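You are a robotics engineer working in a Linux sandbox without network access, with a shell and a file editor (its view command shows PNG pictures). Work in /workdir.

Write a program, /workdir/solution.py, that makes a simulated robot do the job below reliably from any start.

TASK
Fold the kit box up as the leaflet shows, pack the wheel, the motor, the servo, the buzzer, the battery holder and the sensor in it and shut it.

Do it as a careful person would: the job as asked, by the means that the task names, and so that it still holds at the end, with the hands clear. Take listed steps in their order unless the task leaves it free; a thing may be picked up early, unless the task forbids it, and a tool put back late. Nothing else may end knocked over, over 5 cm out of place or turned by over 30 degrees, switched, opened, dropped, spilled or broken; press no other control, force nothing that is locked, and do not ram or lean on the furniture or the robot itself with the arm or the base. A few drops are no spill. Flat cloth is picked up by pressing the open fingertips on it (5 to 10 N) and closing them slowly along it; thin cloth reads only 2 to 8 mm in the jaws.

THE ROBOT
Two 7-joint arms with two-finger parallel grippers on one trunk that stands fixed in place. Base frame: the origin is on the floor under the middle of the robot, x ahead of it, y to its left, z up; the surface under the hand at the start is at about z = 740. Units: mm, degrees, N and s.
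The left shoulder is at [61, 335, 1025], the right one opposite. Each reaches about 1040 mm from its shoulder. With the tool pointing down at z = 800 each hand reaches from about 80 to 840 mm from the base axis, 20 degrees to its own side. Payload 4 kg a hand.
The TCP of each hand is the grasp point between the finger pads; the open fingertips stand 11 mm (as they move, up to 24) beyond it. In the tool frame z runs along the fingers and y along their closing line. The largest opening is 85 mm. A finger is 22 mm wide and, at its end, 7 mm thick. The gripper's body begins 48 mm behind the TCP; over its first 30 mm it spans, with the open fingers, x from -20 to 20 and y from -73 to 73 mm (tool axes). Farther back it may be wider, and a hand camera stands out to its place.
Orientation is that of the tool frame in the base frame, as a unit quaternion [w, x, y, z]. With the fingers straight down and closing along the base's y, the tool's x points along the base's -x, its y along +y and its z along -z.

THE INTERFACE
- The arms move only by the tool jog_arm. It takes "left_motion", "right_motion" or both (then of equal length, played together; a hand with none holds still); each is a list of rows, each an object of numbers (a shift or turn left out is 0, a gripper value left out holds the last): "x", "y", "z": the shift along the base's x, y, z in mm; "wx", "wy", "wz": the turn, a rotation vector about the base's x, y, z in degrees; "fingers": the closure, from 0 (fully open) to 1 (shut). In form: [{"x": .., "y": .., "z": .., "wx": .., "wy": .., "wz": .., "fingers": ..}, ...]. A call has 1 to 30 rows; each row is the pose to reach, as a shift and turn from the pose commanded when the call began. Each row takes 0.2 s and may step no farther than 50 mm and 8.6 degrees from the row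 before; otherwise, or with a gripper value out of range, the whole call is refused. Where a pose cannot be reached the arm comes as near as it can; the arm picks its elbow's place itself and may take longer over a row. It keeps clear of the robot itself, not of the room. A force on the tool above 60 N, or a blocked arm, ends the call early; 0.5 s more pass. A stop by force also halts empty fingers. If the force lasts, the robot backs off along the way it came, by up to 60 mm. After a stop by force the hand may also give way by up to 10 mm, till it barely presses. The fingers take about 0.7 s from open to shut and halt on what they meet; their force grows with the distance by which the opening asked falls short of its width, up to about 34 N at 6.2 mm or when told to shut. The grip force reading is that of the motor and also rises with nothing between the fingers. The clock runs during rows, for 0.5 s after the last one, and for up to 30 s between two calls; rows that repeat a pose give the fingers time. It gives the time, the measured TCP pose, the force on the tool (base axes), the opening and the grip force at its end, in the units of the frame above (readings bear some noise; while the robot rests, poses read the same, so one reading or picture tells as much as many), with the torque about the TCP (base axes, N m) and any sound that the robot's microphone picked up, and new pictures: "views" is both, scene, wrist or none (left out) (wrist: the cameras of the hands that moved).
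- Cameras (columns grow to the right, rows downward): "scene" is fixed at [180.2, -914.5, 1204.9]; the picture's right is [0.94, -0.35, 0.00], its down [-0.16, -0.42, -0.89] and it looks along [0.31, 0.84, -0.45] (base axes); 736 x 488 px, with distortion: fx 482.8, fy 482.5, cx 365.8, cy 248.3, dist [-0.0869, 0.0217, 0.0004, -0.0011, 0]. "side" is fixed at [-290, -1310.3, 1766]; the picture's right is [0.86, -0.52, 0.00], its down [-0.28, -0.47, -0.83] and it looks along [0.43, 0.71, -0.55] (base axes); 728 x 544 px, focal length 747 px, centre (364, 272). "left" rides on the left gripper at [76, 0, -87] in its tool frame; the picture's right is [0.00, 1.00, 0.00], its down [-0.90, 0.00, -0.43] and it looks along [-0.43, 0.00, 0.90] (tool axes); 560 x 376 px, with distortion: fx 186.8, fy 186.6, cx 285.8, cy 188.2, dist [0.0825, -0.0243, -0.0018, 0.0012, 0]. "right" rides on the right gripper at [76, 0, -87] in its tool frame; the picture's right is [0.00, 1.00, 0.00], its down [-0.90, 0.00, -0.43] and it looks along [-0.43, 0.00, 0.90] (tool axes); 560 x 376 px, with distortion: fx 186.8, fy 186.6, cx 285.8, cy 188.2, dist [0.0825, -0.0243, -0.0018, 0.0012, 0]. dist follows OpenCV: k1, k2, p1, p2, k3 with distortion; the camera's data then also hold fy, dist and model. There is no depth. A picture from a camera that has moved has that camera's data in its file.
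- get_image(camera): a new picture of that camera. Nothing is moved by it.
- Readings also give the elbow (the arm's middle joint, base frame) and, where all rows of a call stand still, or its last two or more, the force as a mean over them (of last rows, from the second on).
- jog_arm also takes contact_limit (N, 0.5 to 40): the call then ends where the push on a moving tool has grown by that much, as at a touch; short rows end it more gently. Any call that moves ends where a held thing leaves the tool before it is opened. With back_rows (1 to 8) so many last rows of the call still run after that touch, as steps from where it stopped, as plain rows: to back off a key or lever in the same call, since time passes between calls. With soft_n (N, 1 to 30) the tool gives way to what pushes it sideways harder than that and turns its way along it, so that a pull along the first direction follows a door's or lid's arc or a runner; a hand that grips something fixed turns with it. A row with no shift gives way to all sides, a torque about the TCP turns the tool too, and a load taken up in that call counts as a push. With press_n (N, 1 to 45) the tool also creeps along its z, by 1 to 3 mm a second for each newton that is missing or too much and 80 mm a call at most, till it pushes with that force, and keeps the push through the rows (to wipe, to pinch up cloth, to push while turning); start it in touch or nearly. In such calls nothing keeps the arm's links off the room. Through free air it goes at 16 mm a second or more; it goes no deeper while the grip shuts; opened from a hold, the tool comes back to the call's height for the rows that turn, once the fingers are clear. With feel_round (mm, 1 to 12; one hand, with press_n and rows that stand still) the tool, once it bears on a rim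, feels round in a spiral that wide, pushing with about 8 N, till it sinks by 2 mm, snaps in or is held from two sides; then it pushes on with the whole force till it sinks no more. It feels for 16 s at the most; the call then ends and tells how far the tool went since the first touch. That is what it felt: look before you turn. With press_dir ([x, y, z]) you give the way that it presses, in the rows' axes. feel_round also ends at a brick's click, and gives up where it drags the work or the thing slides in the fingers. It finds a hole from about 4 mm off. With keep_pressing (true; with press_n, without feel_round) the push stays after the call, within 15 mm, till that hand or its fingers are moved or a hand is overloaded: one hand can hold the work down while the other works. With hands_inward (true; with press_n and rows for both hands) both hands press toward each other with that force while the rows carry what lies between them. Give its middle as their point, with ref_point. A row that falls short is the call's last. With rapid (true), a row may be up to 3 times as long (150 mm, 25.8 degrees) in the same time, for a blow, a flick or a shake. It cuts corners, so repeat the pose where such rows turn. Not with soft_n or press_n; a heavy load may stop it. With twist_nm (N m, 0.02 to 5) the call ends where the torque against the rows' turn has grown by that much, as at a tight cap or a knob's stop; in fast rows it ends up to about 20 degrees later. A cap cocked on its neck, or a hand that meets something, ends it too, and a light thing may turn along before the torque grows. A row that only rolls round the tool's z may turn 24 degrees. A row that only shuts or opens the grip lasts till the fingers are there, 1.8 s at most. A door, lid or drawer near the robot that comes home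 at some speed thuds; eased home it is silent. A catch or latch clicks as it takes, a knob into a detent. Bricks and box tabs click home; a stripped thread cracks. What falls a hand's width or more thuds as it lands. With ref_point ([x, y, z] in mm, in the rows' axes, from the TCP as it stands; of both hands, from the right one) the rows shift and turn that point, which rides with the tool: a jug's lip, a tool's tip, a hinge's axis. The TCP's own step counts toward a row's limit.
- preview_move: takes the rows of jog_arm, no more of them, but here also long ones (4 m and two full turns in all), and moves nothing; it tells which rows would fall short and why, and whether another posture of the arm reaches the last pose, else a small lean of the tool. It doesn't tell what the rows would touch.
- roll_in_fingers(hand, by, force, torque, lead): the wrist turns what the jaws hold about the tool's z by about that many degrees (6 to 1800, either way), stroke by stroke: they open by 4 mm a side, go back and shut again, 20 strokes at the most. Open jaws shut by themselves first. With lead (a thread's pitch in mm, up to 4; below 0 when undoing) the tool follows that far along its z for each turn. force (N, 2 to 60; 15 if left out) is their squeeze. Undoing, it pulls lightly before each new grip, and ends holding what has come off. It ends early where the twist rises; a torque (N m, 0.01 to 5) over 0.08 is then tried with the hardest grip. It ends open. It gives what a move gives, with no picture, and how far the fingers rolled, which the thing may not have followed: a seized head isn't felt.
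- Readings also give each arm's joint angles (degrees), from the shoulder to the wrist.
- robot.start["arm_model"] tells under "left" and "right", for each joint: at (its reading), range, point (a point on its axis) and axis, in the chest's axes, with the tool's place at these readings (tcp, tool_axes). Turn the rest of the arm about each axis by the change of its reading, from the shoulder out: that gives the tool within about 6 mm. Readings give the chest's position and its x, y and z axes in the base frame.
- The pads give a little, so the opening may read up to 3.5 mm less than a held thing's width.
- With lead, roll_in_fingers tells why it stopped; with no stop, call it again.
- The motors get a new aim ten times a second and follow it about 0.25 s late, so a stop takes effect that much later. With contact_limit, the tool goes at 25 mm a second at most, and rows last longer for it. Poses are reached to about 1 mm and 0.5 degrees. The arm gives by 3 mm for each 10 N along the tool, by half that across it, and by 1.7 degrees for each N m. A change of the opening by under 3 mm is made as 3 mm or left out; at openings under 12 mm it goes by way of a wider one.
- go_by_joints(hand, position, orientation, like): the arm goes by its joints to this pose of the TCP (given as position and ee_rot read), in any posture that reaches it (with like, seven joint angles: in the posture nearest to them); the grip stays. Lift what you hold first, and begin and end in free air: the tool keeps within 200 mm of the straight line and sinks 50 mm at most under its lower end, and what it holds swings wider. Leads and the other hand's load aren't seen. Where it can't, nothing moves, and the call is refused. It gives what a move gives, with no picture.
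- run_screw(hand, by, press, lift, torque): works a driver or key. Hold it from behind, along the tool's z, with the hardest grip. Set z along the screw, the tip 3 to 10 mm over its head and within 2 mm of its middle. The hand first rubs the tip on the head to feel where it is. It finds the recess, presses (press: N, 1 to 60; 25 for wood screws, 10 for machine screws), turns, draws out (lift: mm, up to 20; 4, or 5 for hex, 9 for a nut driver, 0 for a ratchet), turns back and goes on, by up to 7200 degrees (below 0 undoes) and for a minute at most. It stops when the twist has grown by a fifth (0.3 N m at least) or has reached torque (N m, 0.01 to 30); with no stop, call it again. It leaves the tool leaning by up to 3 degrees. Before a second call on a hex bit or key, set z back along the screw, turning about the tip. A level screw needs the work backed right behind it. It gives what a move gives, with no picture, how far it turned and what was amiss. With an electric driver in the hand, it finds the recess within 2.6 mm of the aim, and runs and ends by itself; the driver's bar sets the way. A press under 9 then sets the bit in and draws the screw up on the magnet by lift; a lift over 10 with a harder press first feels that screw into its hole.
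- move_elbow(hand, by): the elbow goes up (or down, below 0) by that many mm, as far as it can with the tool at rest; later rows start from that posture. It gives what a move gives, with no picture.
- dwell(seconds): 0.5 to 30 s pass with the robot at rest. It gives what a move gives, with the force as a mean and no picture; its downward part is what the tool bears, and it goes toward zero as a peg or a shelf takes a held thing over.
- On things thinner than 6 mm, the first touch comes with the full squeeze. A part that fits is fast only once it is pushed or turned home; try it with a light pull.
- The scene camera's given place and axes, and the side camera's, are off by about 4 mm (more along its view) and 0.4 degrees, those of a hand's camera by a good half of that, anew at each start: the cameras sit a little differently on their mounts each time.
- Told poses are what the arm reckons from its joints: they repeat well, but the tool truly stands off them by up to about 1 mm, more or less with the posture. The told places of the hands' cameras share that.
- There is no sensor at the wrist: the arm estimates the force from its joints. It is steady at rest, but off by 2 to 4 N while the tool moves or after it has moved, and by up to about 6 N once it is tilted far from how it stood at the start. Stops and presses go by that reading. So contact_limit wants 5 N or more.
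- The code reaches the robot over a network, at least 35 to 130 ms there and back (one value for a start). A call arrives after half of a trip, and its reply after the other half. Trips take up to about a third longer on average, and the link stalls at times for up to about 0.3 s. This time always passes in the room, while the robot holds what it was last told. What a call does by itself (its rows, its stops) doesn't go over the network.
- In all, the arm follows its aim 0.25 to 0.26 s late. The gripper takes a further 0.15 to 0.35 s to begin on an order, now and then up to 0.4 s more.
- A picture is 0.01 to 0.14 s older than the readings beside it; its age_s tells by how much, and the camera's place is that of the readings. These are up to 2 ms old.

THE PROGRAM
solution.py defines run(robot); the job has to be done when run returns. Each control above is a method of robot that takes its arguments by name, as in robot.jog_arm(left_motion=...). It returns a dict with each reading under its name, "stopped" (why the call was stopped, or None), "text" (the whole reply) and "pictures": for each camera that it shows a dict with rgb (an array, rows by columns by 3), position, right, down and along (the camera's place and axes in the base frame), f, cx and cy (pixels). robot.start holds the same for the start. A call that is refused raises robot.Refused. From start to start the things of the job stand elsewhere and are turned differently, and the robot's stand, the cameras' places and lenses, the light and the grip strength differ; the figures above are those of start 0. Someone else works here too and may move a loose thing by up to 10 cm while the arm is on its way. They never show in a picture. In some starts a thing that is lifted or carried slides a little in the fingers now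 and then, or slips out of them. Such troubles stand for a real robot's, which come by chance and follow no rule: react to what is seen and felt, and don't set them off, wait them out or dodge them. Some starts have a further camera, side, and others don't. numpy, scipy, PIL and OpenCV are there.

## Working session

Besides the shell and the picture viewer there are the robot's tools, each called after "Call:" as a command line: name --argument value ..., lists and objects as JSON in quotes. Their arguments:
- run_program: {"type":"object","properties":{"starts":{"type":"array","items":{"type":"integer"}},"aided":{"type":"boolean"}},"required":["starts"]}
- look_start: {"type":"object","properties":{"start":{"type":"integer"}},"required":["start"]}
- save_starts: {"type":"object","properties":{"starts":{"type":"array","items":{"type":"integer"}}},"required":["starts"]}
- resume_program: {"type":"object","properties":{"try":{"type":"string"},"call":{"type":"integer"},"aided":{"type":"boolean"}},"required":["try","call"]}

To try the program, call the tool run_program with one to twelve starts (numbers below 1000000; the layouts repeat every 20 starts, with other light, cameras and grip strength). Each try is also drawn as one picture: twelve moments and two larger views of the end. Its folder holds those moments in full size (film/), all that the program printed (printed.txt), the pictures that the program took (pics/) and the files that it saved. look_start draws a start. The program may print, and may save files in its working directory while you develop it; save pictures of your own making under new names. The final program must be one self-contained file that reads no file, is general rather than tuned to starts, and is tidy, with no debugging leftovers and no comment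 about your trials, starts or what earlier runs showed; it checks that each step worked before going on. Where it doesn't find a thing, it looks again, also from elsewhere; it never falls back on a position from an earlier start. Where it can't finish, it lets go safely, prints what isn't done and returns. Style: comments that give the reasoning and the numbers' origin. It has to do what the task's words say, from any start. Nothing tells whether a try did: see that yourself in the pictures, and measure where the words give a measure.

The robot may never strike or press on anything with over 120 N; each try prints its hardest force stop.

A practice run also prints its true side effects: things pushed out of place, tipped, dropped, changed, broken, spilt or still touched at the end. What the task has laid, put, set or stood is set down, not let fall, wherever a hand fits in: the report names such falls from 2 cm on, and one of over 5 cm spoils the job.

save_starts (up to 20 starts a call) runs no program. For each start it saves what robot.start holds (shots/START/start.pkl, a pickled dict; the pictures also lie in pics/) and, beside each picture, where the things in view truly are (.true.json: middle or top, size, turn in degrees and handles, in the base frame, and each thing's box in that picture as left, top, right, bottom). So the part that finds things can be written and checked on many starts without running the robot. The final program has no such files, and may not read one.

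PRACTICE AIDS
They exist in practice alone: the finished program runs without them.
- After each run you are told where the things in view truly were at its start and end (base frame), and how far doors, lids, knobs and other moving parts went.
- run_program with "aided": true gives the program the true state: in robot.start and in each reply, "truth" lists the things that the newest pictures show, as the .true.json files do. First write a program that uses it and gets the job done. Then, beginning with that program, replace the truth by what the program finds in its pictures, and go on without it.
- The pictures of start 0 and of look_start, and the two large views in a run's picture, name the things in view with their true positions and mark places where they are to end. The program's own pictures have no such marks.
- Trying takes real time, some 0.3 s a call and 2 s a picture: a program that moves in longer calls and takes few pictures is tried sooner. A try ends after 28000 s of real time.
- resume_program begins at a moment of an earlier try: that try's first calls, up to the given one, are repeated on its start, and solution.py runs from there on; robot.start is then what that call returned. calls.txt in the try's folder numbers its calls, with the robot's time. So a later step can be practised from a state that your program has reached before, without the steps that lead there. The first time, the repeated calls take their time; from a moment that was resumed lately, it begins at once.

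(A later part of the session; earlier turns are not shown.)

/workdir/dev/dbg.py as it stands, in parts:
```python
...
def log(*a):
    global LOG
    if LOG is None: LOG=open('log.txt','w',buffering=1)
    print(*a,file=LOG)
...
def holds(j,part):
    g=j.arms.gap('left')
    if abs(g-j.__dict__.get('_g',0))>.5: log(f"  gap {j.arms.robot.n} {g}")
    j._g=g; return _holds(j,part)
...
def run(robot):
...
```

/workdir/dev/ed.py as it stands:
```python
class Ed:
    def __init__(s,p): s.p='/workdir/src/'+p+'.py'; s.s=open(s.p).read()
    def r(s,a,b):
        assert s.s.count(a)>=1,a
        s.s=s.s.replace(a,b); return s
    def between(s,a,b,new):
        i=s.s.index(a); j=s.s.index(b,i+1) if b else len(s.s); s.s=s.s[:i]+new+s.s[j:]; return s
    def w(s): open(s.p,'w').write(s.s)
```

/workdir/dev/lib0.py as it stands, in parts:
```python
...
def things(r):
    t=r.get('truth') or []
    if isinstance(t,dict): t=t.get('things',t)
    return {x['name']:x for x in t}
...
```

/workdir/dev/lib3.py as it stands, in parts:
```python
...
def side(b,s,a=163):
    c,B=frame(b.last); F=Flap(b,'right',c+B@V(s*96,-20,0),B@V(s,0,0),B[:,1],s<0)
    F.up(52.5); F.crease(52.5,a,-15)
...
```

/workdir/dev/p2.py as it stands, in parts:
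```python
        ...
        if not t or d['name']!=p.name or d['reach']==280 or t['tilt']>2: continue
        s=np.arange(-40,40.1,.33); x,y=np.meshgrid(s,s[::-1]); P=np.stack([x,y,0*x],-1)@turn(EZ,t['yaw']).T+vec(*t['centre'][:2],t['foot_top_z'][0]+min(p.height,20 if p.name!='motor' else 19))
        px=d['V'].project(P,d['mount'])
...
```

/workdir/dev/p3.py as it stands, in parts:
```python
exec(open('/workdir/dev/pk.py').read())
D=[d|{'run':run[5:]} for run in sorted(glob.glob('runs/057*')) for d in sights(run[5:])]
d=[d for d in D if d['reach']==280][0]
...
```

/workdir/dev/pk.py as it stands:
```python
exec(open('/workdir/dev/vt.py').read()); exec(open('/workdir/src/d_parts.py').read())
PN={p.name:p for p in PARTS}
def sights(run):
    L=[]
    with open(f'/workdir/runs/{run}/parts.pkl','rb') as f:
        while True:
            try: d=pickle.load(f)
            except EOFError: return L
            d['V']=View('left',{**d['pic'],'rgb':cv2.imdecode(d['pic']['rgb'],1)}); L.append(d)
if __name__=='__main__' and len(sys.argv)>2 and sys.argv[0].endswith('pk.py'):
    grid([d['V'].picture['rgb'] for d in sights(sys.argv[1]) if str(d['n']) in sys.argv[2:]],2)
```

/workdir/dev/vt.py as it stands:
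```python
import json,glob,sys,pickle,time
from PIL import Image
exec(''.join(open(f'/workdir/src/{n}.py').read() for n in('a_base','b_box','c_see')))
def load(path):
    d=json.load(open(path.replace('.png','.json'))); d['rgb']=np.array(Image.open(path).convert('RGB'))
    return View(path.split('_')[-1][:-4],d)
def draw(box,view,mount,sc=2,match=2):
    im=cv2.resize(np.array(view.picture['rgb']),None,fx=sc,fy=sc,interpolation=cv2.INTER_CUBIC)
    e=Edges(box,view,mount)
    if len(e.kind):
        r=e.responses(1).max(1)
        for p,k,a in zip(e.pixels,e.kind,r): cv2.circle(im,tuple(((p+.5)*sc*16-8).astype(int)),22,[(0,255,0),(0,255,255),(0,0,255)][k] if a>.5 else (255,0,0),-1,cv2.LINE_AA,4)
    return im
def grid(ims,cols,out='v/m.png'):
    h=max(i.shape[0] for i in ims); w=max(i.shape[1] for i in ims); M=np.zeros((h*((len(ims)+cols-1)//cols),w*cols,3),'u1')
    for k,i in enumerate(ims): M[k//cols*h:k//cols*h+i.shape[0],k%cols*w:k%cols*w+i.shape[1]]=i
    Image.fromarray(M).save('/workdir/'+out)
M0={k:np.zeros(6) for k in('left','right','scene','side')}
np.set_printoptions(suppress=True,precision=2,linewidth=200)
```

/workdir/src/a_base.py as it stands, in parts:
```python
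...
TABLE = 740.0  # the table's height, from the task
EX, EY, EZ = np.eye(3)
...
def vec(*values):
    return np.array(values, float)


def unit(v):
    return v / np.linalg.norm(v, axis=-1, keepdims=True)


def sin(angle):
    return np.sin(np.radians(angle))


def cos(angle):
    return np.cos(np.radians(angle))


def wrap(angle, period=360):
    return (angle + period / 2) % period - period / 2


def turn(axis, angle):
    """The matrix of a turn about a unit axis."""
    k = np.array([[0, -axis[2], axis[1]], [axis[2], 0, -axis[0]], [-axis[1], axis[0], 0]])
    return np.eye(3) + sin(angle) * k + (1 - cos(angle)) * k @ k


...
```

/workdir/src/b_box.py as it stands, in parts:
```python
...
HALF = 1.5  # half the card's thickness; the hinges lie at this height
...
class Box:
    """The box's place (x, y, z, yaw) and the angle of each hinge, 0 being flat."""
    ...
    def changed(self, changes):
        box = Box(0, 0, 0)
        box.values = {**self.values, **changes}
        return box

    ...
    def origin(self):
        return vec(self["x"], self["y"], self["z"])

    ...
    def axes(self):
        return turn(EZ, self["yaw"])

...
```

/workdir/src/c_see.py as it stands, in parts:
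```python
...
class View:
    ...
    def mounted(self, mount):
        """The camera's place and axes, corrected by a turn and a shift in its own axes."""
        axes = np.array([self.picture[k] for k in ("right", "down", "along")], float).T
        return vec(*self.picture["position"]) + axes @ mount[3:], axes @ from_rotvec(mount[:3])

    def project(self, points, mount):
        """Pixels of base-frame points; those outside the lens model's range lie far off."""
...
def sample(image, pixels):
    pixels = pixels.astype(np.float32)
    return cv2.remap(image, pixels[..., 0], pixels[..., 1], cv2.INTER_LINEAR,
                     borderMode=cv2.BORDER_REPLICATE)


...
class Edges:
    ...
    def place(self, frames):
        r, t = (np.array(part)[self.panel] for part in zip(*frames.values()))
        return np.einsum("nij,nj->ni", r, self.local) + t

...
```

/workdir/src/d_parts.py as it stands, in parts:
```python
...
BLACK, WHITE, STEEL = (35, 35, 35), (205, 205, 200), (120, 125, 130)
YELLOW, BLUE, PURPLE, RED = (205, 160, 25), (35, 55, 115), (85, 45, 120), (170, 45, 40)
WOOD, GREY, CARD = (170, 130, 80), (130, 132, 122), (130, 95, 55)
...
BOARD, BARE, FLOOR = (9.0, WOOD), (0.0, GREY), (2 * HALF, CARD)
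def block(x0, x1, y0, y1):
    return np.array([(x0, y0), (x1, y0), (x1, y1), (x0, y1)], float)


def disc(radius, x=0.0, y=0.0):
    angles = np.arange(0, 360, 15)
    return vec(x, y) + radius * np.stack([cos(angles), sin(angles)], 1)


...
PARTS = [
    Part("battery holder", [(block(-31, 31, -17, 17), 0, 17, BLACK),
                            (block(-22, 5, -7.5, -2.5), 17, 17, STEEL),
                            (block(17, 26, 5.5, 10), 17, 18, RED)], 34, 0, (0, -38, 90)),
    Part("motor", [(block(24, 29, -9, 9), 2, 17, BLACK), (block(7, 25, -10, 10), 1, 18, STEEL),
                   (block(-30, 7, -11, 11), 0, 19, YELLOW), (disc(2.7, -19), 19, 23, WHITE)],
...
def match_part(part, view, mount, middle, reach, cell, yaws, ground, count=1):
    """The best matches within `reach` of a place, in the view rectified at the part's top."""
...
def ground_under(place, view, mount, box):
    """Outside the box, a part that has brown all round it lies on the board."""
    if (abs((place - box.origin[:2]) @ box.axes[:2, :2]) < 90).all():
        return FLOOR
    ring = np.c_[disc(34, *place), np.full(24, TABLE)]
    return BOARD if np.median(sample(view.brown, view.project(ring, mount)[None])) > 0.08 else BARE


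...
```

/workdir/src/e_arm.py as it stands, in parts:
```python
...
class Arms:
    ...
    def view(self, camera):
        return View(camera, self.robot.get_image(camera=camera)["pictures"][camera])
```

View /workdir/v/m.png

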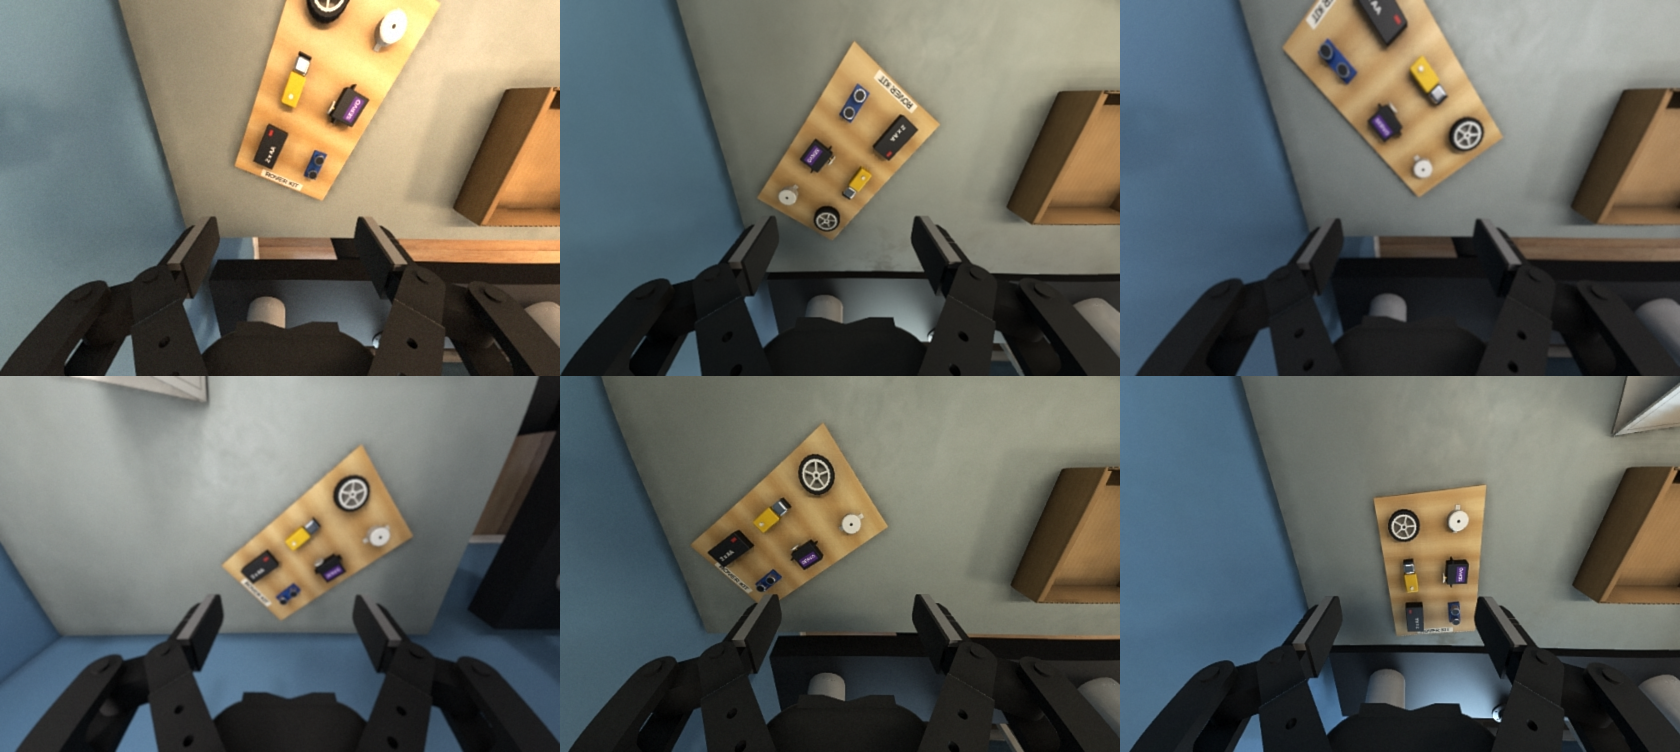

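```bash
cd /workdir && cat > dev/p4.py <<'E'
# gather candidate patches
exec(open('/workdir/dev/pk.py').read())
from multiprocessing import Pool
cv2.setNumThreads(1)
D=[d|{'run':run[5:]} for run in sorted(glob.glob('runs/057*')) for d in sights(run[5:])]
def work(i):
    d=D[i]; box=Box(0,0,0).changed(d['box']); V,m=d['V'],d['mount']; out=[]; eye,_=V.mounted(m)
    def patch(p,place,g):
        z=TABLE+g[0]+p.height; s=np.arange(-40,41)*1.2; x,y=np.meshgrid(place[0]+s,place[1]+s)
        return sample(V.rgb,V.project(np.stack([x,y,np.full(x.shape,z)],-1),m)),(eye[:2]-place)/(eye[2]-z)
    for p in PARTS:
        t=d['things'].get(p.name); C=[]
        if t and np.linalg.norm(vec(*t['centre'][:2])-d['middle'])<max(d['reach'],60) and V.holds(V.project(vec(*t['centre']),m),20) and t['tilt']<3:
            g={749:BOARD,740:BARE,743:FLOOR}.get(t['foot_top_z'][0])
            if g: C+=[(1,match_part(p,V,m,vec(*t['centre'][:2]),3,1.2,t['yaw']+np.array([-2,0,2]) ,g)[0])]
        if d['reach']>50 and i%2==0:
          for s in match_part(p,V,m,d['middle'],d['reach'],2.5,range(0,360,20),BOARD if d['reach']>200 else FLOOR,4):
            if t and np.linalg.norm(s.place-t['centre'][:2])<25: continue
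            g=ground_under(s.place,V,m,box)
            C+=[(0,match_part(p,V,m,s.place,6,1.2,s.yaw+np.arange(-10,11,10),g)[0])]
        for ok,s in C:
            on=[n for n,u in d['things'].items() if n in PN and np.linalg.norm(s.place-u['centre'][:2])<22]
            im,par=patch(p,s.place,s.ground); out.append(dict(part=p.name,ok=ok,on=on,yaw=s.yaw,g=s.ground,im=im,par=par,score=s.score,run=d['run'],n=d['n'],reach=d['reach']))
    return out
with Pool(2) as P: R=sum(P.map(work,range(len(D)),4),[])
pickle.dump(R,open('v/cands.pkl','wb')); print(len(R),sum(r['ok'] for r in R))
E
time python3 dev/p4.py
```

```text
2222 544
real	4m20.043s
user	8m18.856s
sys	0m4.458s
```

```bash
cd /workdir && cat > dev/p5.py <<'E'
exec(open('/workdir/dev/pk.py').read())
R=pickle.load(open('v/cands.pkl','rb'))
for p in PARTS:
    print(p.name,end=' ')
    for g in (BOARD,BARE,FLOOR):
        s=np.sort([r['score'] for r in R if r['part']==p.name and r['ok'] and r['g']==g]); print(len(s),s[:3],end=' | ')
    print('false',np.sort([r['score'] for r in R if r['part']==p.name and not r['ok'] and not r['on']])[-3:],'rival',np.sort([r['score'] for r in R if r['part']==p.name and not r['ok'] and r['on']])[-3:])
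bad=sorted([r for r in R if r['ok']],key=lambda r:r['score'])[:30]; fal=sorted([r for r in R if not r['ok'] and not r['on']],key=lambda r:-r['score'])[:20]
def tile(r):
    i=cv2.resize(r['im'].clip(0,255).astype('u1'),None,fx=1.8,fy=1.8); cv2.putText(i,f"{r['part'][:3]} {r['score']:.2f}",(2,12),0,.45,(0,255,0),1); return i
grid([tile(r) for r in bad+fal],10)
E
python3 dev/p5.py
```

```text
battery holder 18 [0.77 0.78 0.79] | 0 [] | 76 [0.52 0.53 0.54] | false [0.55 0.56 0.58] rival [0.6 0.6 0.6]
motor 28 [0.68 0.69 0.71] | 0 [] | 61 [0.75 0.75 0.75] | false [0.62 0.62 0.62] rival [0.48 0.51 0.51]
buzzer 35 [0.67 0.68 0.68] | 2 [0.8  0.83] | 52 [0.77 0.78 0.78] | false [0.48 0.51 0.56] rival [0.47 0.5  0.56]
sensor 46 [0.7  0.71 0.71] | 0 [] | 44 [0.61 0.62 0.62] | false [0.38 0.38 0.39] rival [0.46 0.47 0.47]
wheel 48 [0.69 0.7  0.71] | 4 [0.75 0.76 0.82] | 37 [0.74 0.74 0.74] | false [0.4  0.42 0.43] rival [0.48 0.49 0.49]
servo 64 [0.82 0.83 0.84] | 2 [0.81 0.9 ] | 27 [0.4  0.41 0.44] | false [0.52 0.53 0.54] rival [0.59 0.64 0.69]
```

View /workdir/v/m.png

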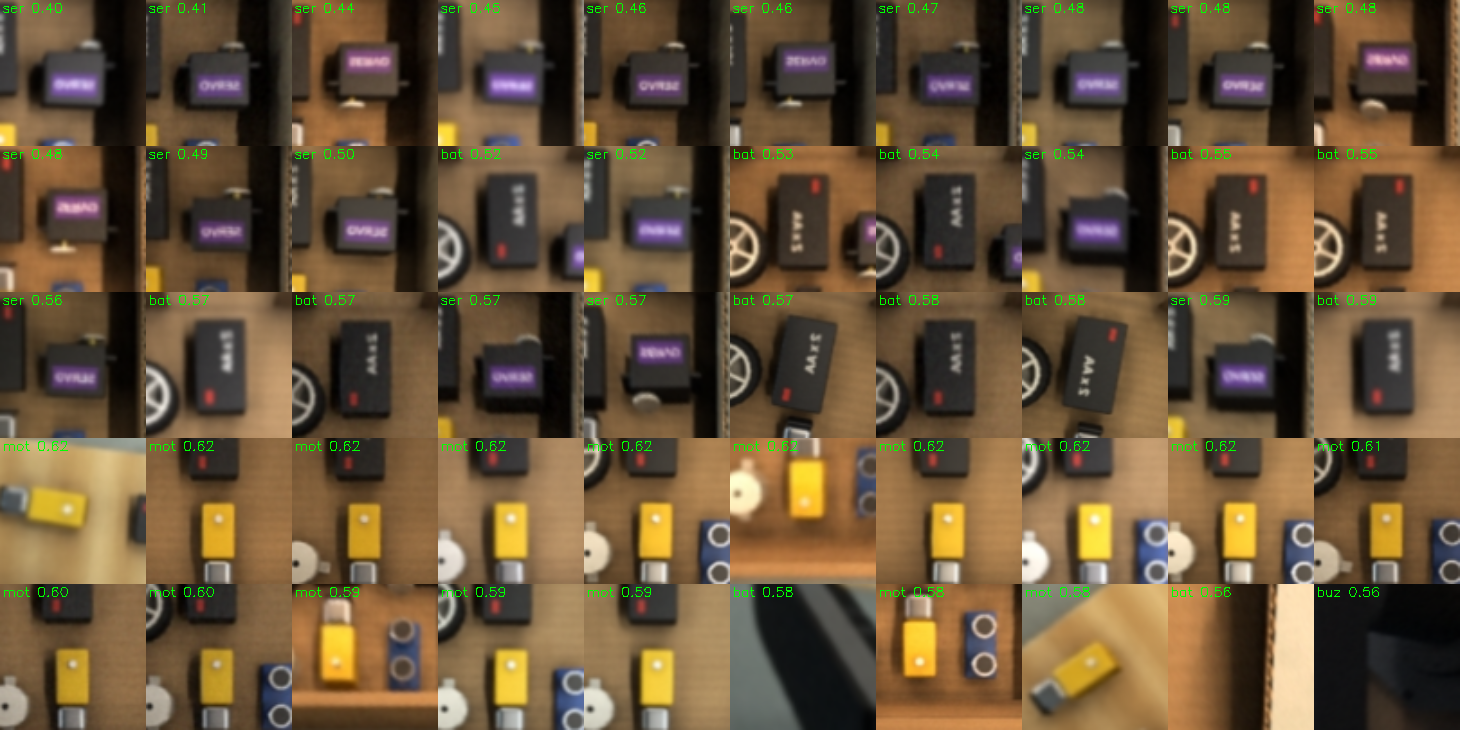

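```bash
cd /workdir && cat > dev/p6.py <<'E'
exec(open('/workdir/dev/pk.py').read())
R=[r for r in pickle.load(open('v/cands.pkl','rb')) if not(r['part']=='motor' and not r['ok'] and not r['on'] and r['score']>.5)]
def draw(p,yaw,ground,cell,parallax,black):
    fine,half=4,40
    image=np.full(((2*half+1)*fine,)*2+(3,),ground,np.uint8); covered=np.zeros(image.shape[:2],np.uint8); face=covered.copy()
    for outline,foot,top,colour in p.prisms:
        if colour==BLACK: colour=(black,)*3
        for z in np.linspace(foot,top,1+int((top-foot)/2)):
            c=outline@turn(EZ,yaw)[:2,:2].T+(p.height-z)*vec(*parallax); c=np.round((c/cell+half+.5)*fine-.5).astype(np.int32)
            cv2.fillPoly(image,[c],[k*(1 if z==top else .65) for k in colour]); cv2.fillPoly(covered,[c],1)
        cv2.fillPoly(face,[c],1)
    d=(cv2.distanceTransform(1-covered,cv2.DIST_L2,3)-cv2.distanceTransform(covered,cv2.DIST_L2,3))*cell/fine
    image,d=(cv2.resize(a.astype(np.float32),(81,81),interpolation=cv2.INTER_AREA) for a in(image,d))
    return cv2.GaussianBlur(image,(0,0),.7),d
def corr(im,pat,w,fl):
    w=w/w.sum(); w=w[...,None]; pat=pat-(pat*w).sum((0,1)); c=(pat**2*w).sum(); best=-1
    for dy in(-1,0,1):
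      for dx in(-1,0,1):
        i=np.roll(im,(dy,dx),(0,1)); i=i-(i*w).sum((0,1)); best=max(best,(i*pat*w).sum()/np.sqrt(c*max((i*i*w).sum(),fl*c)))
    return best
import random; random.seed(0)
R=[r for r in R if (r['ok'] and random.random()<.5) or (not r['ok'] and r['score']>.38 and random.random()<.6) or (r['ok'] and r['score']<.62)]
print(len(R))
def ev(h1,h2,black,floor,inner):
    M=np.float32([[.33,h1,-h2/2],[.33,0,h2],[.33,-h1,-h2/2]]); S=[]
    for r in R:
        pat,d=draw(PN[r['part']],r['yaw'],floor if r['g']==FLOOR else r['g'][1],1.2,r['par'],black)
        a,b=np.log(r['im']+30)@M,np.log(pat+30)@M
        S.append((corr(a,b,np.float32(d<6),.5),corr(a,b,np.float32(d<-inner),.5)))
    S=np.array(S); print('h',h1,h2,black,floor,inner)
    for name,s in(('whole',S[:,0]),('face',S[:,1]),('mean',S.mean(1))):
        print('  ',name.ljust(6),*[f"{p.name[:3]} {min(v for v,r in zip(s,R) if r['part']==p.name and r['ok']):.2f}/{max([0]+[v for v,r in zip(s,R) if r['part']==p.name and not r['ok']]):.2f}" for p in PARTS])
ev(.8,1.4,35,CARD,2); ev(.8,1.4,45,(105,75,45),2); ev(1.2,2.2,45,(105,75,45),2); ev(1.6,3,45,(105,75,45),2)
E
time python3 dev/p6.py
```

```text
632
h 0.8 1.4 35 (130, 95, 55) 2
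   whole  bat 0.53/0.60 mot 0.67/0.51 buz 0.77/0.57 sen 0.62/0.47 whe 0.70/0.48 ser 0.43/0.69
   face   bat 0.58/0.38 mot 0.75/0.68 buz 0.66/0.69 sen 0.16/0.22 whe 0.70/0.75 ser 0.77/0.57
   mean   bat 0.58/0.49 mot 0.73/0.58 buz 0.75/0.60 sen 0.43/0.32 whe 0.70/0.60 ser 0.62/0.58
h 0.8 1.4 45 (105, 75, 45) 2
   whole  bat 0.53/0.60 mot 0.67/0.51 buz 0.79/0.58 sen 0.68/0.45 whe 0.69/0.53 ser 0.51/0.68
   face   bat 0.55/0.35 mot 0.75/0.68 buz 0.66/0.72 sen 0.21/0.20 whe 0.71/0.76 ser 0.77/0.53
   mean   bat 0.54/0.48 mot 0.73/0.57 buz 0.76/0.62 sen 0.46/0.30 whe 0.70/0.61 ser 0.65/0.59
h 1.2 2.2 45 (105, 75, 45) 2
   whole  bat 0.57/0.57 mot 0.72/0.60 buz 0.79/0.56 sen 0.69/0.40 whe 0.70/0.50 ser 0.58/0.63
   face   bat 0.59/0.31 mot 0.80/0.70 buz 0.65/0.72 sen 0.26/0.23 whe 0.70/0.75 ser 0.79/0.39
   mean   bat 0.58/0.41 mot 0.76/0.63 buz 0.74/0.61 sen 0.48/0.31 whe 0.70/0.60 ser 0.69/0.47
h 1.6 3 45 (105, 75, 45) 2
   whole  bat 0.61/0.55 mot 0.72/0.61 buz 0.80/0.57 sen 0.66/0.39 whe 0.72/0.48 ser 0.64/0.58
   face   bat 0.59/0.27 mot 0.81/0.71 buz 0.61/0.72 sen 0.27/0.24 whe 0.68/0.75 ser 0.81/0.31
   mean   bat 0.62/0.37 mot 0.77/0.64 buz 0.72/0.61 sen 0.47/0.32 whe 0.70/0.60 ser 0.72/0.39
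real	0m31.113s
user	0m30.994s
sys	0m0.229s
```

```bash
cd /workdir && python3 - <<'E'
s=open('dev/p6.py').read()
s=s[:s.index('def ev(')]+'''
def ev(h1,h2,black,floor,ring):
    M=np.float32([[.33,h1,-h2/2],[.33,0,h2],[.33,-h1,-h2/2]]); S=[]
    PN['sensor'].prisms=[(block(-24, 24, -11, 11), 0, 5, BLUE)]+[q for x in (-13, 13) for q in ((disc(8, x), 5, 18, ring),(disc(6.5, x), 18, 18, (60,60,60)))]
    for r in R:
        pat,d=draw(PN[r['part']],r['yaw'],floor if r['g']==FLOOR else r['g'][1],1.2,r['par'],black)
        a,b=np.log(r['im']+30)@M,np.log(pat+30)@M
        S.append([corr(a,b,np.float32(d<m)*w+(1-w)*(d<-2),.5) for m,w in((6,1),(6,.3),(6,.1),(3,.3))]+[corr(a,b,np.float32(d<-2),.5)])
    S=np.array(S); print('h',h1,h2,black,floor,ring)
    for name,s in list(zip(('6,1','6,.3','6,.1','3,.3','face'),S.T))+[('mean',(S[:,0]+S[:,4])/2)]:
        print('  ',name.ljust(6),*[f"{p.name[:3]} {min(v for v,r in zip(s,R) if r['part']==p.name and r['ok']):.2f}/{max([0]+[v for v,r in zip(s,R) if r['part']==p.name and not r['ok']]):.2f}" for p in PARTS])
ev(1.6,3,45,(105,75,45),(150,150,150)); ev(2.2,4,45,(105,75,45),(150,150,150)); ev(2.2,2.5,45,(105,75,45),(130,130,130))
'''
open('dev/p7.py','w').write(s)
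E
python3 dev/p7.py
```

```text
632
h 1.6 3 45 (105, 75, 45) (150, 150, 150)
   6,1    bat 0.61/0.55 mot 0.72/0.61 buz 0.80/0.57 sen 0.66/0.37 whe 0.72/0.48 ser 0.64/0.58
   6,.3   bat 0.64/0.43 mot 0.77/0.64 buz 0.77/0.60 sen 0.61/0.35 whe 0.70/0.62 ser 0.73/0.48
   6,.1   bat 0.64/0.32 mot 0.81/0.68 buz 0.70/0.67 sen 0.49/0.30 whe 0.69/0.70 ser 0.77/0.36
   3,.3   bat 0.64/0.34 mot 0.79/0.68 buz 0.70/0.66 sen 0.49/0.29 whe 0.68/0.68 ser 0.76/0.40
   face   bat 0.59/0.27 mot 0.81/0.71 buz 0.61/0.72 sen 0.29/0.21 whe 0.68/0.75 ser 0.81/0.31
   mean   bat 0.62/0.37 mot 0.77/0.64 buz 0.72/0.61 sen 0.47/0.29 whe 0.70/0.60 ser 0.72/0.39
h 2.2 4 45 (105, 75, 45) (150, 150, 150)
   6,1    bat 0.65/0.54 mot 0.72/0.61 buz 0.77/0.61 sen 0.64/0.38 whe 0.71/0.48 ser 0.69/0.54
   6,.3   bat 0.68/0.42 mot 0.78/0.65 buz 0.77/0.59 sen 0.59/0.37 whe 0.70/0.61 ser 0.76/0.44
   6,.1   bat 0.67/0.31 mot 0.81/0.70 buz 0.69/0.66 sen 0.48/0.31 whe 0.65/0.69 ser 0.80/0.36
   3,.3   bat 0.67/0.33 mot 0.79/0.69 buz 0.69/0.65 sen 0.48/0.31 whe 0.66/0.67 ser 0.79/0.38
   face   bat 0.57/0.23 mot 0.83/0.73 buz 0.52/0.72 sen 0.28/0.23 whe 0.59/0.74 ser 0.79/0.28
   mean   bat 0.65/0.35 mot 0.78/0.66 buz 0.69/0.59 sen 0.46/0.31 whe 0.68/0.59 ser 0.76/0.38
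h 2.2 2.5 45 (105, 75, 45) (130, 130, 130)
   6,1    bat 0.64/0.60 mot 0.74/0.68 buz 0.77/0.66 sen 0.64/0.39 whe 0.72/0.50 ser 0.63/0.68
   6,.3   bat 0.66/0.49 mot 0.80/0.74 buz 0.78/0.60 sen 0.60/0.39 whe 0.70/0.61 ser 0.71/0.62
   6,.1   bat 0.65/0.38 mot 0.82/0.78 buz 0.69/0.67 sen 0.48/0.32 whe 0.65/0.69 ser 0.75/0.50
   3,.3   bat 0.65/0.41 mot 0.81/0.77 buz 0.69/0.66 sen 0.48/0.32 whe 0.66/0.67 ser 0.73/0.54
   face   bat 0.54/0.27 mot 0.83/0.80 buz 0.52/0.72 sen 0.28/0.23 whe 0.59/0.74 ser 0.75/0.34
   mean   bat 0.63/0.43 mot 0.79/0.74 buz 0.69/0.60 sen 0.46/0.31 whe 0.68/0.60 ser 0.71/0.48
```

```bash
cd /workdir && cp -r src src_057 && cat > src/d_parts.py <<'E'
# ---------------------------------------------------------------------------- seeing the parts

BLACK, WHITE, STEEL = (45, 45, 45), (205, 205, 200), (140, 142, 145)
YELLOW, BLUE, PURPLE, RED = (205, 160, 25), (35, 55, 115), (85, 45, 120), (170, 45, 40)
LILAC, WOOD, GREY, SHADED_CARD = (160, 140, 175), (170, 130, 80), (130, 132, 122), (105, 75, 45)
# What a part may lie on: its height above the table, and its colour.
BOARD, BARE, FLOOR = (9.0, WOOD), (0.0, GREY), (2 * HALF, SHADED_CARD)


def block(x0, x1, y0, y1):
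    return np.array([(x0, y0), (x1, y0), (x1, y1), (x0, y1)], float)


def disc(radius, x=0.0, y=0.0, step=15):
    angles = np.arange(0, 360, step)
    return vec(x, y) + radius * np.stack([cos(angles), sin(angles)], 1)


def turned(outline, yaw):
    return outline @ turn(EZ, yaw)[:2, :2].T


class Part:
    """A part as upright prisms (outline, foot, top, colour), measured on rectified pictures.

    Its x runs along its long side.  `grips` gives its width between the jaws for each turn of the
    hand against it, the best first.  `slot` is its place in the box frame and the hand's turn
    there.  `least` lies half way between its own score in a picture and that of other things.
    """

    def __init__(self, name, prisms, grips, slot, least):
        self.name, self.prisms, self.grips, self.slot, self.least = name, prisms, grips, slot, least
        self.height = max(top for _, _, top, _ in prisms)
        self.outline = np.vstack([outline for outline, *_ in prisms])

    def drawn(self, yaw, ground, cell, parallax):
        """A picture in the plane of the part's top, and a weight that spans it and 6 mm more."""
        fine, half = 4, int(48 / cell)
        image = np.full(((2 * half + 1) * fine,) * 2 + (3,), ground, np.uint8)
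        covered = np.zeros(image.shape[:2], np.uint8)
        for outline, foot, top, colour in self.prisms:
            for z in np.linspace(foot, top, 1 + int((top - foot) / 2)):
                corners = turned(outline, yaw) + (self.height - z) * parallax
                corners = np.round((corners / cell + half + 0.5) * fine - 0.5).astype(np.int32)
                cv2.fillPoly(image, [corners], [c * (1 if z == top else 0.65) for c in colour])
                cv2.fillPoly(covered, [corners], 1)
        outside, inside = (cv2.distanceTransform(mask, cv2.DIST_L2, 3) * cell / fine
                           for mask in (1 - covered, covered))
        # Shadows and neighbours spoil the rim, so the part's own markings count for more.
        weight = 0.45 * (outside < 6) + 0.55 * (inside > 2)
        image, weight = (cv2.resize(a.astype(np.float32), (2 * half + 1,) * 2,
                                    interpolation=cv2.INTER_AREA) for a in (image, weight))
        return tones(cv2.GaussianBlur(image, (0, 0), 0.7)), weight / weight.sum()


# The slots leave room for the fingers beside each part, and for the lid's wings and flap along the
# walls.  The back row is filled first, so that no part is carried over another, and in each row
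# the middle, where the fingers need the neighbours' places.
PARTS = [
    Part("battery holder",
         [(block(-31, 31, -17, 17), 0, 17, BLACK), (block(-22, 5, -7.5, -2.5), 17, 17, STEEL),
          (block(17, 26, 5.5, 10), 17, 18, RED)],
         grips={0: 34, 90: 62}, slot=(0, -38, 90), least=0.55),
    Part("wheel",
         [(disc(25), 0, 18, BLACK), (disc(19.5), 18, 18, WHITE), (disc(17), 18, 18, (70, 60, 50))]
         + [(turned(block(0, 18, -1, 1), yaw), 18, 18, WHITE) for yaw in range(0, 360, 72)]
         + [(disc(5), 18, 18, WHITE), (disc(2), 18, 18, BLACK)],
         grips=dict.fromkeys((0, 90, 45, 135), 50), slot=(-54, -26, 0), least=0.6),
    Part("servo",
         [(block(-16.5, 0.5, 19, 21), 2, 18, WHITE), (block(-27, 27, 5.5, 8), 0, 19, BLACK),
          (block(-20, 20, -21, 15), 0, 20, BLACK), (block(-15, 15, -15, -1), 20, 20, PURPLE),
          (block(-13, 13, -10.5, -5.5), 20, 20, LILAC)],
         grips={0: 42, 90: 54}, slot=(53, -26, 0), least=0.6),
    Part("motor",
         [(block(24, 29, -9, 9), 2, 17, BLACK), (block(7, 25, -10, 10), 1, 18, STEEL),
          (block(-30, 7, -11, 11), 0, 19, YELLOW), (disc(2.7, -19), 19, 23, WHITE)],
         grips={0: 22, 90: 60}, slot=(3, 36, 90), least=0.65),
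    Part("buzzer",
         [(block(-22, 22, -3.5, 3.5), 0, 2, WHITE), (disc(15), 0, 18, WHITE),
          (disc(2.5), 18, 18, BLACK)],
         grips=dict.fromkeys((0, 45, 135, 90), 30), slot=(-46, 44, 90), least=0.65),
    Part("sensor",
         [(block(-24, 24, -11, 11), 0, 5, BLUE)]
         + [prism for x in (-13, 13)
            for prism in ((disc(8, x), 5, 18, STEEL), (disc(6.5, x), 18, 18, BLACK))],
         grips={0: 22, 90: 48}, slot=(49, 42, 90), least=0.5),
]


def tones(rgb):
    """Lightness and two hues on a log scale, where exposure and colour cast are mere offsets.

    The hues weigh more, as shade changes them less.
    """
    return np.log(rgb + 30) @ np.float32([[0.33, 1.8, -1.8], [0.33, 0, 3.6], [0.33, -1.8, -1.8]])


def correlation(image, pattern, weight):
    """The weighted, normalised correlation of a pattern with each place of an image."""
    def summed(values, kernel):
        return cv2.filter2D(values, -1, kernel, borderType=cv2.BORDER_REPLICATE)
    pattern = pattern - (pattern * weight[..., None]).sum((0, 1))
    contrast = (pattern ** 2 * weight[..., None]).sum()
    product = sum(summed(image[..., k], pattern[..., k] * weight) for k in range(3))
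    spread = summed((image ** 2).sum(2), weight) - (summed(image, weight) ** 2).sum(2)
    # A faint likeness, as of a stain or a shadow, is to count for little.
    return product / np.sqrt(contrast * np.maximum(spread, 0.5 * contrast))


class Sighting:
    """Where a part seems to lie; `merit` is above 0 where it looks like enough to itself."""

    def __init__(self, part, score, place, yaw, ground):
        self.merit, self.place, self.yaw, self.ground = score - part.least, place, yaw, ground
        self.outline = place + turned(part.outline, yaw)


def match_part(part, view, mount, middle, reach, cell, yaws, ground, count=1):
    """The best matches within `reach` of a place, in the view rectified at the part's top."""
    z, cells = TABLE + ground[0] + part.height, int((reach + 48) / cell)
    steps = cell * np.arange(-cells, cells + 1)
    x, y = np.meshgrid(middle[0] + steps, middle[1] + steps)
    pixels = view.project(np.stack([x, y, np.full(x.shape, z)], -1), mount)
    image = tones(sample(view.rgb, pixels))
    eye, _ = view.mounted(mount)
    parallax = (eye[:2] - middle) / (eye[2] - z)
    scores = np.array([correlation(image, *part.drawn(yaw, ground[1], cell, parallax))
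                       for yaw in yaws])
    within = view.holds(pixels, 12) & (np.hypot(x - middle[0], y - middle[1]) <= reach)
    best, found = np.where(within, scores.max(0), -1), []
    for _ in range(count):
        at = np.unravel_index(best.argmax(), best.shape)
        yaw = yaws[scores[:, at[0], at[1]].argmax()]
        found.append(Sighting(part, best[at], vec(x[at], y[at]), yaw, ground))
        best[np.hypot(x - x[at], y - y[at]) < 25] = -1
    return found


def ground_under(place, view, mount, box):
    """Outside the box, a part that has brown all round it lies on the board."""
    if (abs(box.local(place)) < 90).all():
        return FLOOR
    ring = np.c_[disc(34, *place), np.full(24, TABLE)]
    return BOARD if np.median(sample(view.brown, view.project(ring, mount)[None])) > 0.08 else BARE


def spot_part(part, view, mount, middle, reach, box):
    """Looks for a part coarsely all round a place, then finely where it looks likeliest."""
    found = []
    for seen in match_part(part, view, mount, middle, reach, 2.5, range(0, 360, 15),
                           ground_under(middle, view, mount, box), 3 if reach > 50 else 1):
        ground = ground_under(seen.place, view, mount, box)
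        # The ends of most parts look alike from afar, so both ways round are tried again.
        yaws = [seen.yaw + half + step for half in (0, 180) for step in range(-15, 16, 5)]
        found += match_part(part, view, mount, seen.place, 9, 1.2, yaws, ground)
    seen = max(found, key=lambda seen: seen.merit)
    return match_part(part, view, mount, seen.place, 2, 0.7, seen.yaw + np.arange(-3, 4),
                      seen.ground)[0]
E
python3 - <<'E'
exec(open('/workdir/dev/ed.py').read())
Ed('b_box').r('''    def frames(self):''','''    def local(self, place):
        """The box-frame X and Y of a place on the table."""
        return (place - self.origin[:2]) @ self.axes[:2, :2]

    def frames(self):''').w()
E
cat > dev/p8.py <<'E'
exec(open('/workdir/dev/pk.py').read())
from multiprocessing import Pool
cv2.setNumThreads(1)
D=[d|{'run':run[5:]} for run in sorted(glob.glob('runs/'+sys.argv[1]+'*')) for d in sights(run[5:])]
def work(i):
    d=D[i]; box=Box(0,0,0).changed(d['box']); V,m=d['V'],d['mount']; out=[]
    for p in PARTS:
        if p.name!=d['name'] and (d['reach']<50 or (i+PARTS.index(p))%3): continue
        t=d['things'].get(p.name); s=spot_part(p,V,m,d['middle'],d['reach'],box)
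        e=(s.place-t['centre'][:2])@turn(EZ,t['yaw'])[:2,:2]; vis=np.linalg.norm(vec(*t['centre'][:2])-d['middle'])<d['reach'] and V.holds(V.project(vec(*t['centre']),m),20)
        out.append(dict(part=p.name,ok=np.linalg.norm(e)<15,vis=vis,e=e,yaw=wrap(s.yaw-t['yaw'],180),score=s.merit+p.least,reach=d['reach'],run=d['run'],n=d['n'],on=[n for n,u in d['things'].items() if n in PN and np.linalg.norm(s.place-u['centre'][:2])<22]))
    return out
with Pool(2) as P: R=sum(P.map(work,range(len(D)),4),[])
pickle.dump(R,open('v/res.pkl','wb'))
for p in PARTS:
    r=[r for r in R if r['part']==p.name]; f=sorted([x for x in r if not x['ok']],key=lambda x:-x['score'])[:3]
    print(p.name,'true',np.sort([x['score'] for x in r if x['ok']])[:5],'false',[(round(float(x['score']),2),x['run'][9:],x['n'],x['on']) for x in f],'missed',[(x['run'][9:],x['n']) for x in r if x['vis'] and not x['ok']])
    for k in sorted({x['reach'] for x in r}):
        e=np.array([[*x['e'],x['yaw']] for x in r if x['ok'] and x['reach']==k and x['score']>p.least]); print('    ',k,len(e),e.mean(0),abs(e).max(0))
E
time python3 dev/p8.py 057
```

```text
battery holder true [0.5  0.66 0.72 0.72 0.72] false [(0.47, '11', 413, []), (0.44, '14', 407, []), (0.43, '2', 395, [])] missed []
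     25 9 [1.5  0.68 0.22] [3.82 1.68 2.  ]
     100 29 [-0.43  0.92 -0.86] [3.15 2.8  2.  ]
     280 15 [-0.13  0.76 -0.07] [1.97 2.63 2.  ]
wheel true [0.53 0.61 0.67 0.67 0.67] false [(0.37, '16', 357, ['buzzer']), (0.36, '16', 336, ['buzzer']), (0.34, '0', 355, ['buzzer'])] missed []
     25 9 [-0.46  0.31  8.56] [ 1.43  1.18 73.  ]
     100 12 [-0.55 -0.04 17.58] [ 1.52  2.26 72.  ]
     280 28 [-0.42  0.67 16.86] [ 5.97  1.91 75.  ]
servo true [0.59 0.59 0.61 0.71 0.72] false [(0.62, '1', 429, ['servo']), (0.6, '3', 431, ['servo']), (0.6, '2', 401, ['servo'])] missed [('1', 429), ('2', 401), ('3', 431)]
     25 12 [0.41 0.35 0.  ] [1.56 1.38 1.  ]
     100 11 [ 0.68  0.39 -0.18] [2.11 1.12 3.  ]
     280 41 [ 0.31 -0.51  0.9 ] [ 2.81 14.58  4.  ]
motor true [0.72 0.74 0.79 0.8  0.8 ] false [(0.58, '0', 316, []), (0.57, '0', 337, []), (0.53, '0', 358, [])] missed []
     25 9 [-2.42  0.25  0.22] [5.84 1.1  2.  ]
     100 25 [ 0.74  0.61 -0.08] [2.   1.67 1.  ]
     280 18 [-0.56  0.53  0.22] [5.43 2.21 3.  ]
buzzer true [0.74 0.8  0.8  0.81 0.86] false [(0.51, '8', 332, ['sensor']), (0.5, '1', 423, []), (0.49, '3', 338, ['sensor'])] missed [('3', 338)]
     25 9 [0.84 0.3  0.56] [2.18 0.76 3.  ]
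     100 13 [-0.31  0.34 -0.38] [2.46 1.39 2.  ]
     280 19 [ 0.83  0.16 -3.89] [ 2.25  1.91 66.  ]
sensor true [0.58 0.65 0.76 0.76 0.76] false [(0.4, '1', 360, ['servo']), (0.4, '1', 399, ['servo']), (0.4, '0', 399, ['servo'])] missed []
     25 8 [1.05 0.14 0.12] [4.69 0.8  1.  ]
     100 14 [0.05 0.17 0.07] [0.92 1.3  1.  ]
     280 24 [-1.03 -0.47 -0.29] [4.47 2.24 2.  ]
real	8m3.977s
user	15m34.090s
sys	0m3.797s
```

```bash
cd /workdir && cat > dev/p9.py <<'E'
exec(open('/workdir/dev/pk.py').read())
D=[d|{'run':run[5:]} for run in sorted(glob.glob('runs/057*')) for d in sights(run[5:])]
R=[x for x in pickle.load(open('v/res.pkl','rb')) if x['reach']==25 and x['ok']]
ims=[]
for p in PARTS:
    o=[]
    for x in R:
        if x['part']!=p.name: continue
        d=[d for d in D if d['run']==x['run'] and d['n']==x['n']][0]; t=d['things'][p.name]; eye,ax=d['V'].mounted(d['mount'])
        w=unit(eye[:2]-t['centre'][:2]); e=turned(x['e'],t['yaw']); sg=np.sign(turned(vec(1,0),t['yaw'])@w)
        o.append(f"{e@w:.1f}({sg:+.0f})")
        if p.name in('motor','sensor') and len(ims)<12:
            z=749+p.height; s=np.arange(-60,61)*.7; X,Y=np.meshgrid(t['centre'][0]+s,t['centre'][1]+s)
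            im=sample(d['V'].rgb,d['V'].project(np.stack([X,Y,0*X+z],-1),d['mount'])); par=(eye[:2]-t['centre'][:2])/(eye[2]-z)
            im=cv2.resize(im.astype('u1'),None,fx=2,fy=2)
            for out,foot,top,c in p.prisms: cv2.polylines(im,[((turned(out,t['yaw'])+(p.height-top)*par)/.35+121).astype(np.int32)],True,(0,255,0),1)
            ims.append(im)
    print(p.name,o)
grid(ims,6)
E
python3 dev/p9.py
```

```text
battery holder ['-2.6(+1)', '0.7(+1)', '-3.6(-1)', '-1.7(+1)', '-1.4(-1)', '-3.0(-1)', '-3.8(-1)', '-2.5(-1)', '-2.8(-1)']
wheel ['-0.5(+1)', '5.8(-1)', '0.7(+1)', '-0.1(-1)', '0.8(-1)', '0.2(-1)', '1.0(-1)', '-0.3(+1)', '-1.2(+1)', '-0.4(+1)']
servo ['-1.6(+1)', '-1.0(-1)', '-1.1(-1)', '0.4(+1)', '-0.0(-1)', '-0.4(-1)', '-0.3(-1)', '-0.0(+1)', '-1.2(-1)', '-1.2(-1)', '-0.8(-1)', '-0.1(+1)']
motor ['-5.8(+1)', '-3.1(+1)', '-5.5(+1)', '-0.9(-1)', '-3.3(+1)', '-5.4(+1)', '0.6(-1)', '-0.3(-1)', '-0.7(-1)']
buzzer ['-1.1(+1)', '-1.0(-1)', '-2.0(-1)', '0.8(+1)', '-1.0(+1)', '-0.6(-1)', '-2.2(-1)', '1.2(+1)', '-1.8(-1)']
sensor ['-4.1(+1)', '-2.6(+1)', '-4.1(-1)', '-3.9(+1)', '-2.4(-1)', '-3.7(-1)', '-4.2(-1)', '-4.7(-1)']
```

View /workdir/v/m.png

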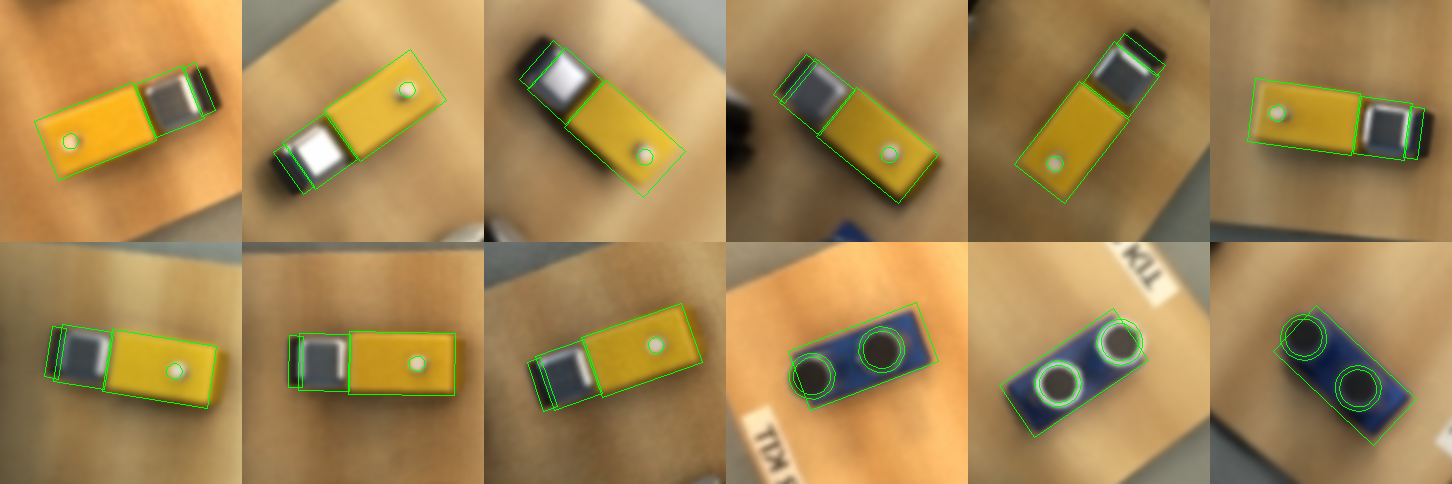

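```bash
cd /workdir && python3 - <<'E'
exec(open('/workdir/dev/ed.py').read())
Ed('d_parts').r('''    def drawn(self, yaw, ground, cell, parallax):
        """A picture in the plane of the part's top, and a weight that spans it and 6 mm more."""
''','''    def drawn(self, yaw, ground, cell, eye):
        """A picture in the plane of the part's top, and a weight that spans it and 6 mm more.

        The eye's place counts from the middle of the part's foot.
        """
''').r('''                corners = turned(outline, yaw) + (self.height - z) * parallax
''','''                corners = turned(outline, yaw)
                corners += (eye[:2] - corners) * (self.height - z) / (eye[2] - z)
''').r('''    eye, _ = view.mounted(mount)
    parallax = (eye[:2] - middle) / (eye[2] - z)
    scores = np.array([correlation(image, *part.drawn(yaw, ground[1], cell, parallax))
                       for yaw in yaws])
''','''    eye = view.mounted(mount)[0] - vec(*middle, TABLE + ground[0])
    scores = np.array([correlation(image, *part.drawn(yaw, ground[1], cell, eye)) for yaw in yaws])
''').w()
s=open('/workdir/dev/p8.py').read()
s=s.replace("def work(i):","if len(sys.argv)>2: D=[d for d in D if d['reach']<50]\ndef work(i):")
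open('/workdir/dev/p8.py','w').write(s)
E
time python3 dev/p8.py 057 close
```

```text
battery holder true [0.84 0.86 0.86 0.88 0.88] false [] missed []
     25 9 [1.11 0.63 0.33] [2.72 1.54 1.  ]
wheel true [0.5  0.79 0.8  0.81 0.81] false [] missed []
     25 9 [-0.46  0.28  8.22] [ 1.74  1.18 73.  ]
servo true [0.86 0.87 0.9  0.9  0.91] false [(0.03, '0', 402, [])] missed []
     25 12 [ 0.21  0.34 -0.25] [1.12 1.46 2.  ]
motor true [0.87 0.88 0.88 0.9  0.92] false [] missed []
     25 9 [-0.78  0.4   0.33] [2.51 1.2  2.  ]
buzzer true [0.81 0.91 0.92 0.92 0.93] false [] missed []
     25 9 [ 0.52  0.31 -0.44] [1.5  0.87 4.  ]
sensor true [0.83 0.84 0.84 0.86 0.9 ] false [] missed []
     25 8 [0.27 0.11 0.38] [1.68 0.82 1.  ]
real	0m24.314s
user	0m38.621s
sys	0m1.067s
```

```bash
cd /workdir && cat > dev/p10.py <<'E'
exec(open('/workdir/dev/pk.py').read())
ims=[]
for run,n in (('057_start0',381),('057_start0',378)):
    d=[d for d in sights(run) if d['n']==n][0]; ims.append(d['V'].picture['rgb']); t=d['things']['wheel']
    for g in (BOARD,BARE):
        s=match_part(PN['wheel'],d['V'],d['mount'],vec(*t['centre'][:2]),12,1.0,np.arange(0,72,4),g)[0]; print(g,s.merit+.6,s.place-t['centre'][:2],s.yaw)
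grid(ims,2)
E
python3 dev/p10.py
```

```text
(9.0, (170, 130, 80)) 0.5101003 [-2.  6.] 64
(0.0, (130, 132, 122)) 0.8211172 [0. 1.] 64
(9.0, (170, 130, 80)) 0.60852176 [1. 7.] 64
(0.0, (130, 132, 122)) 0.79864204 [0. 1.] 64
```

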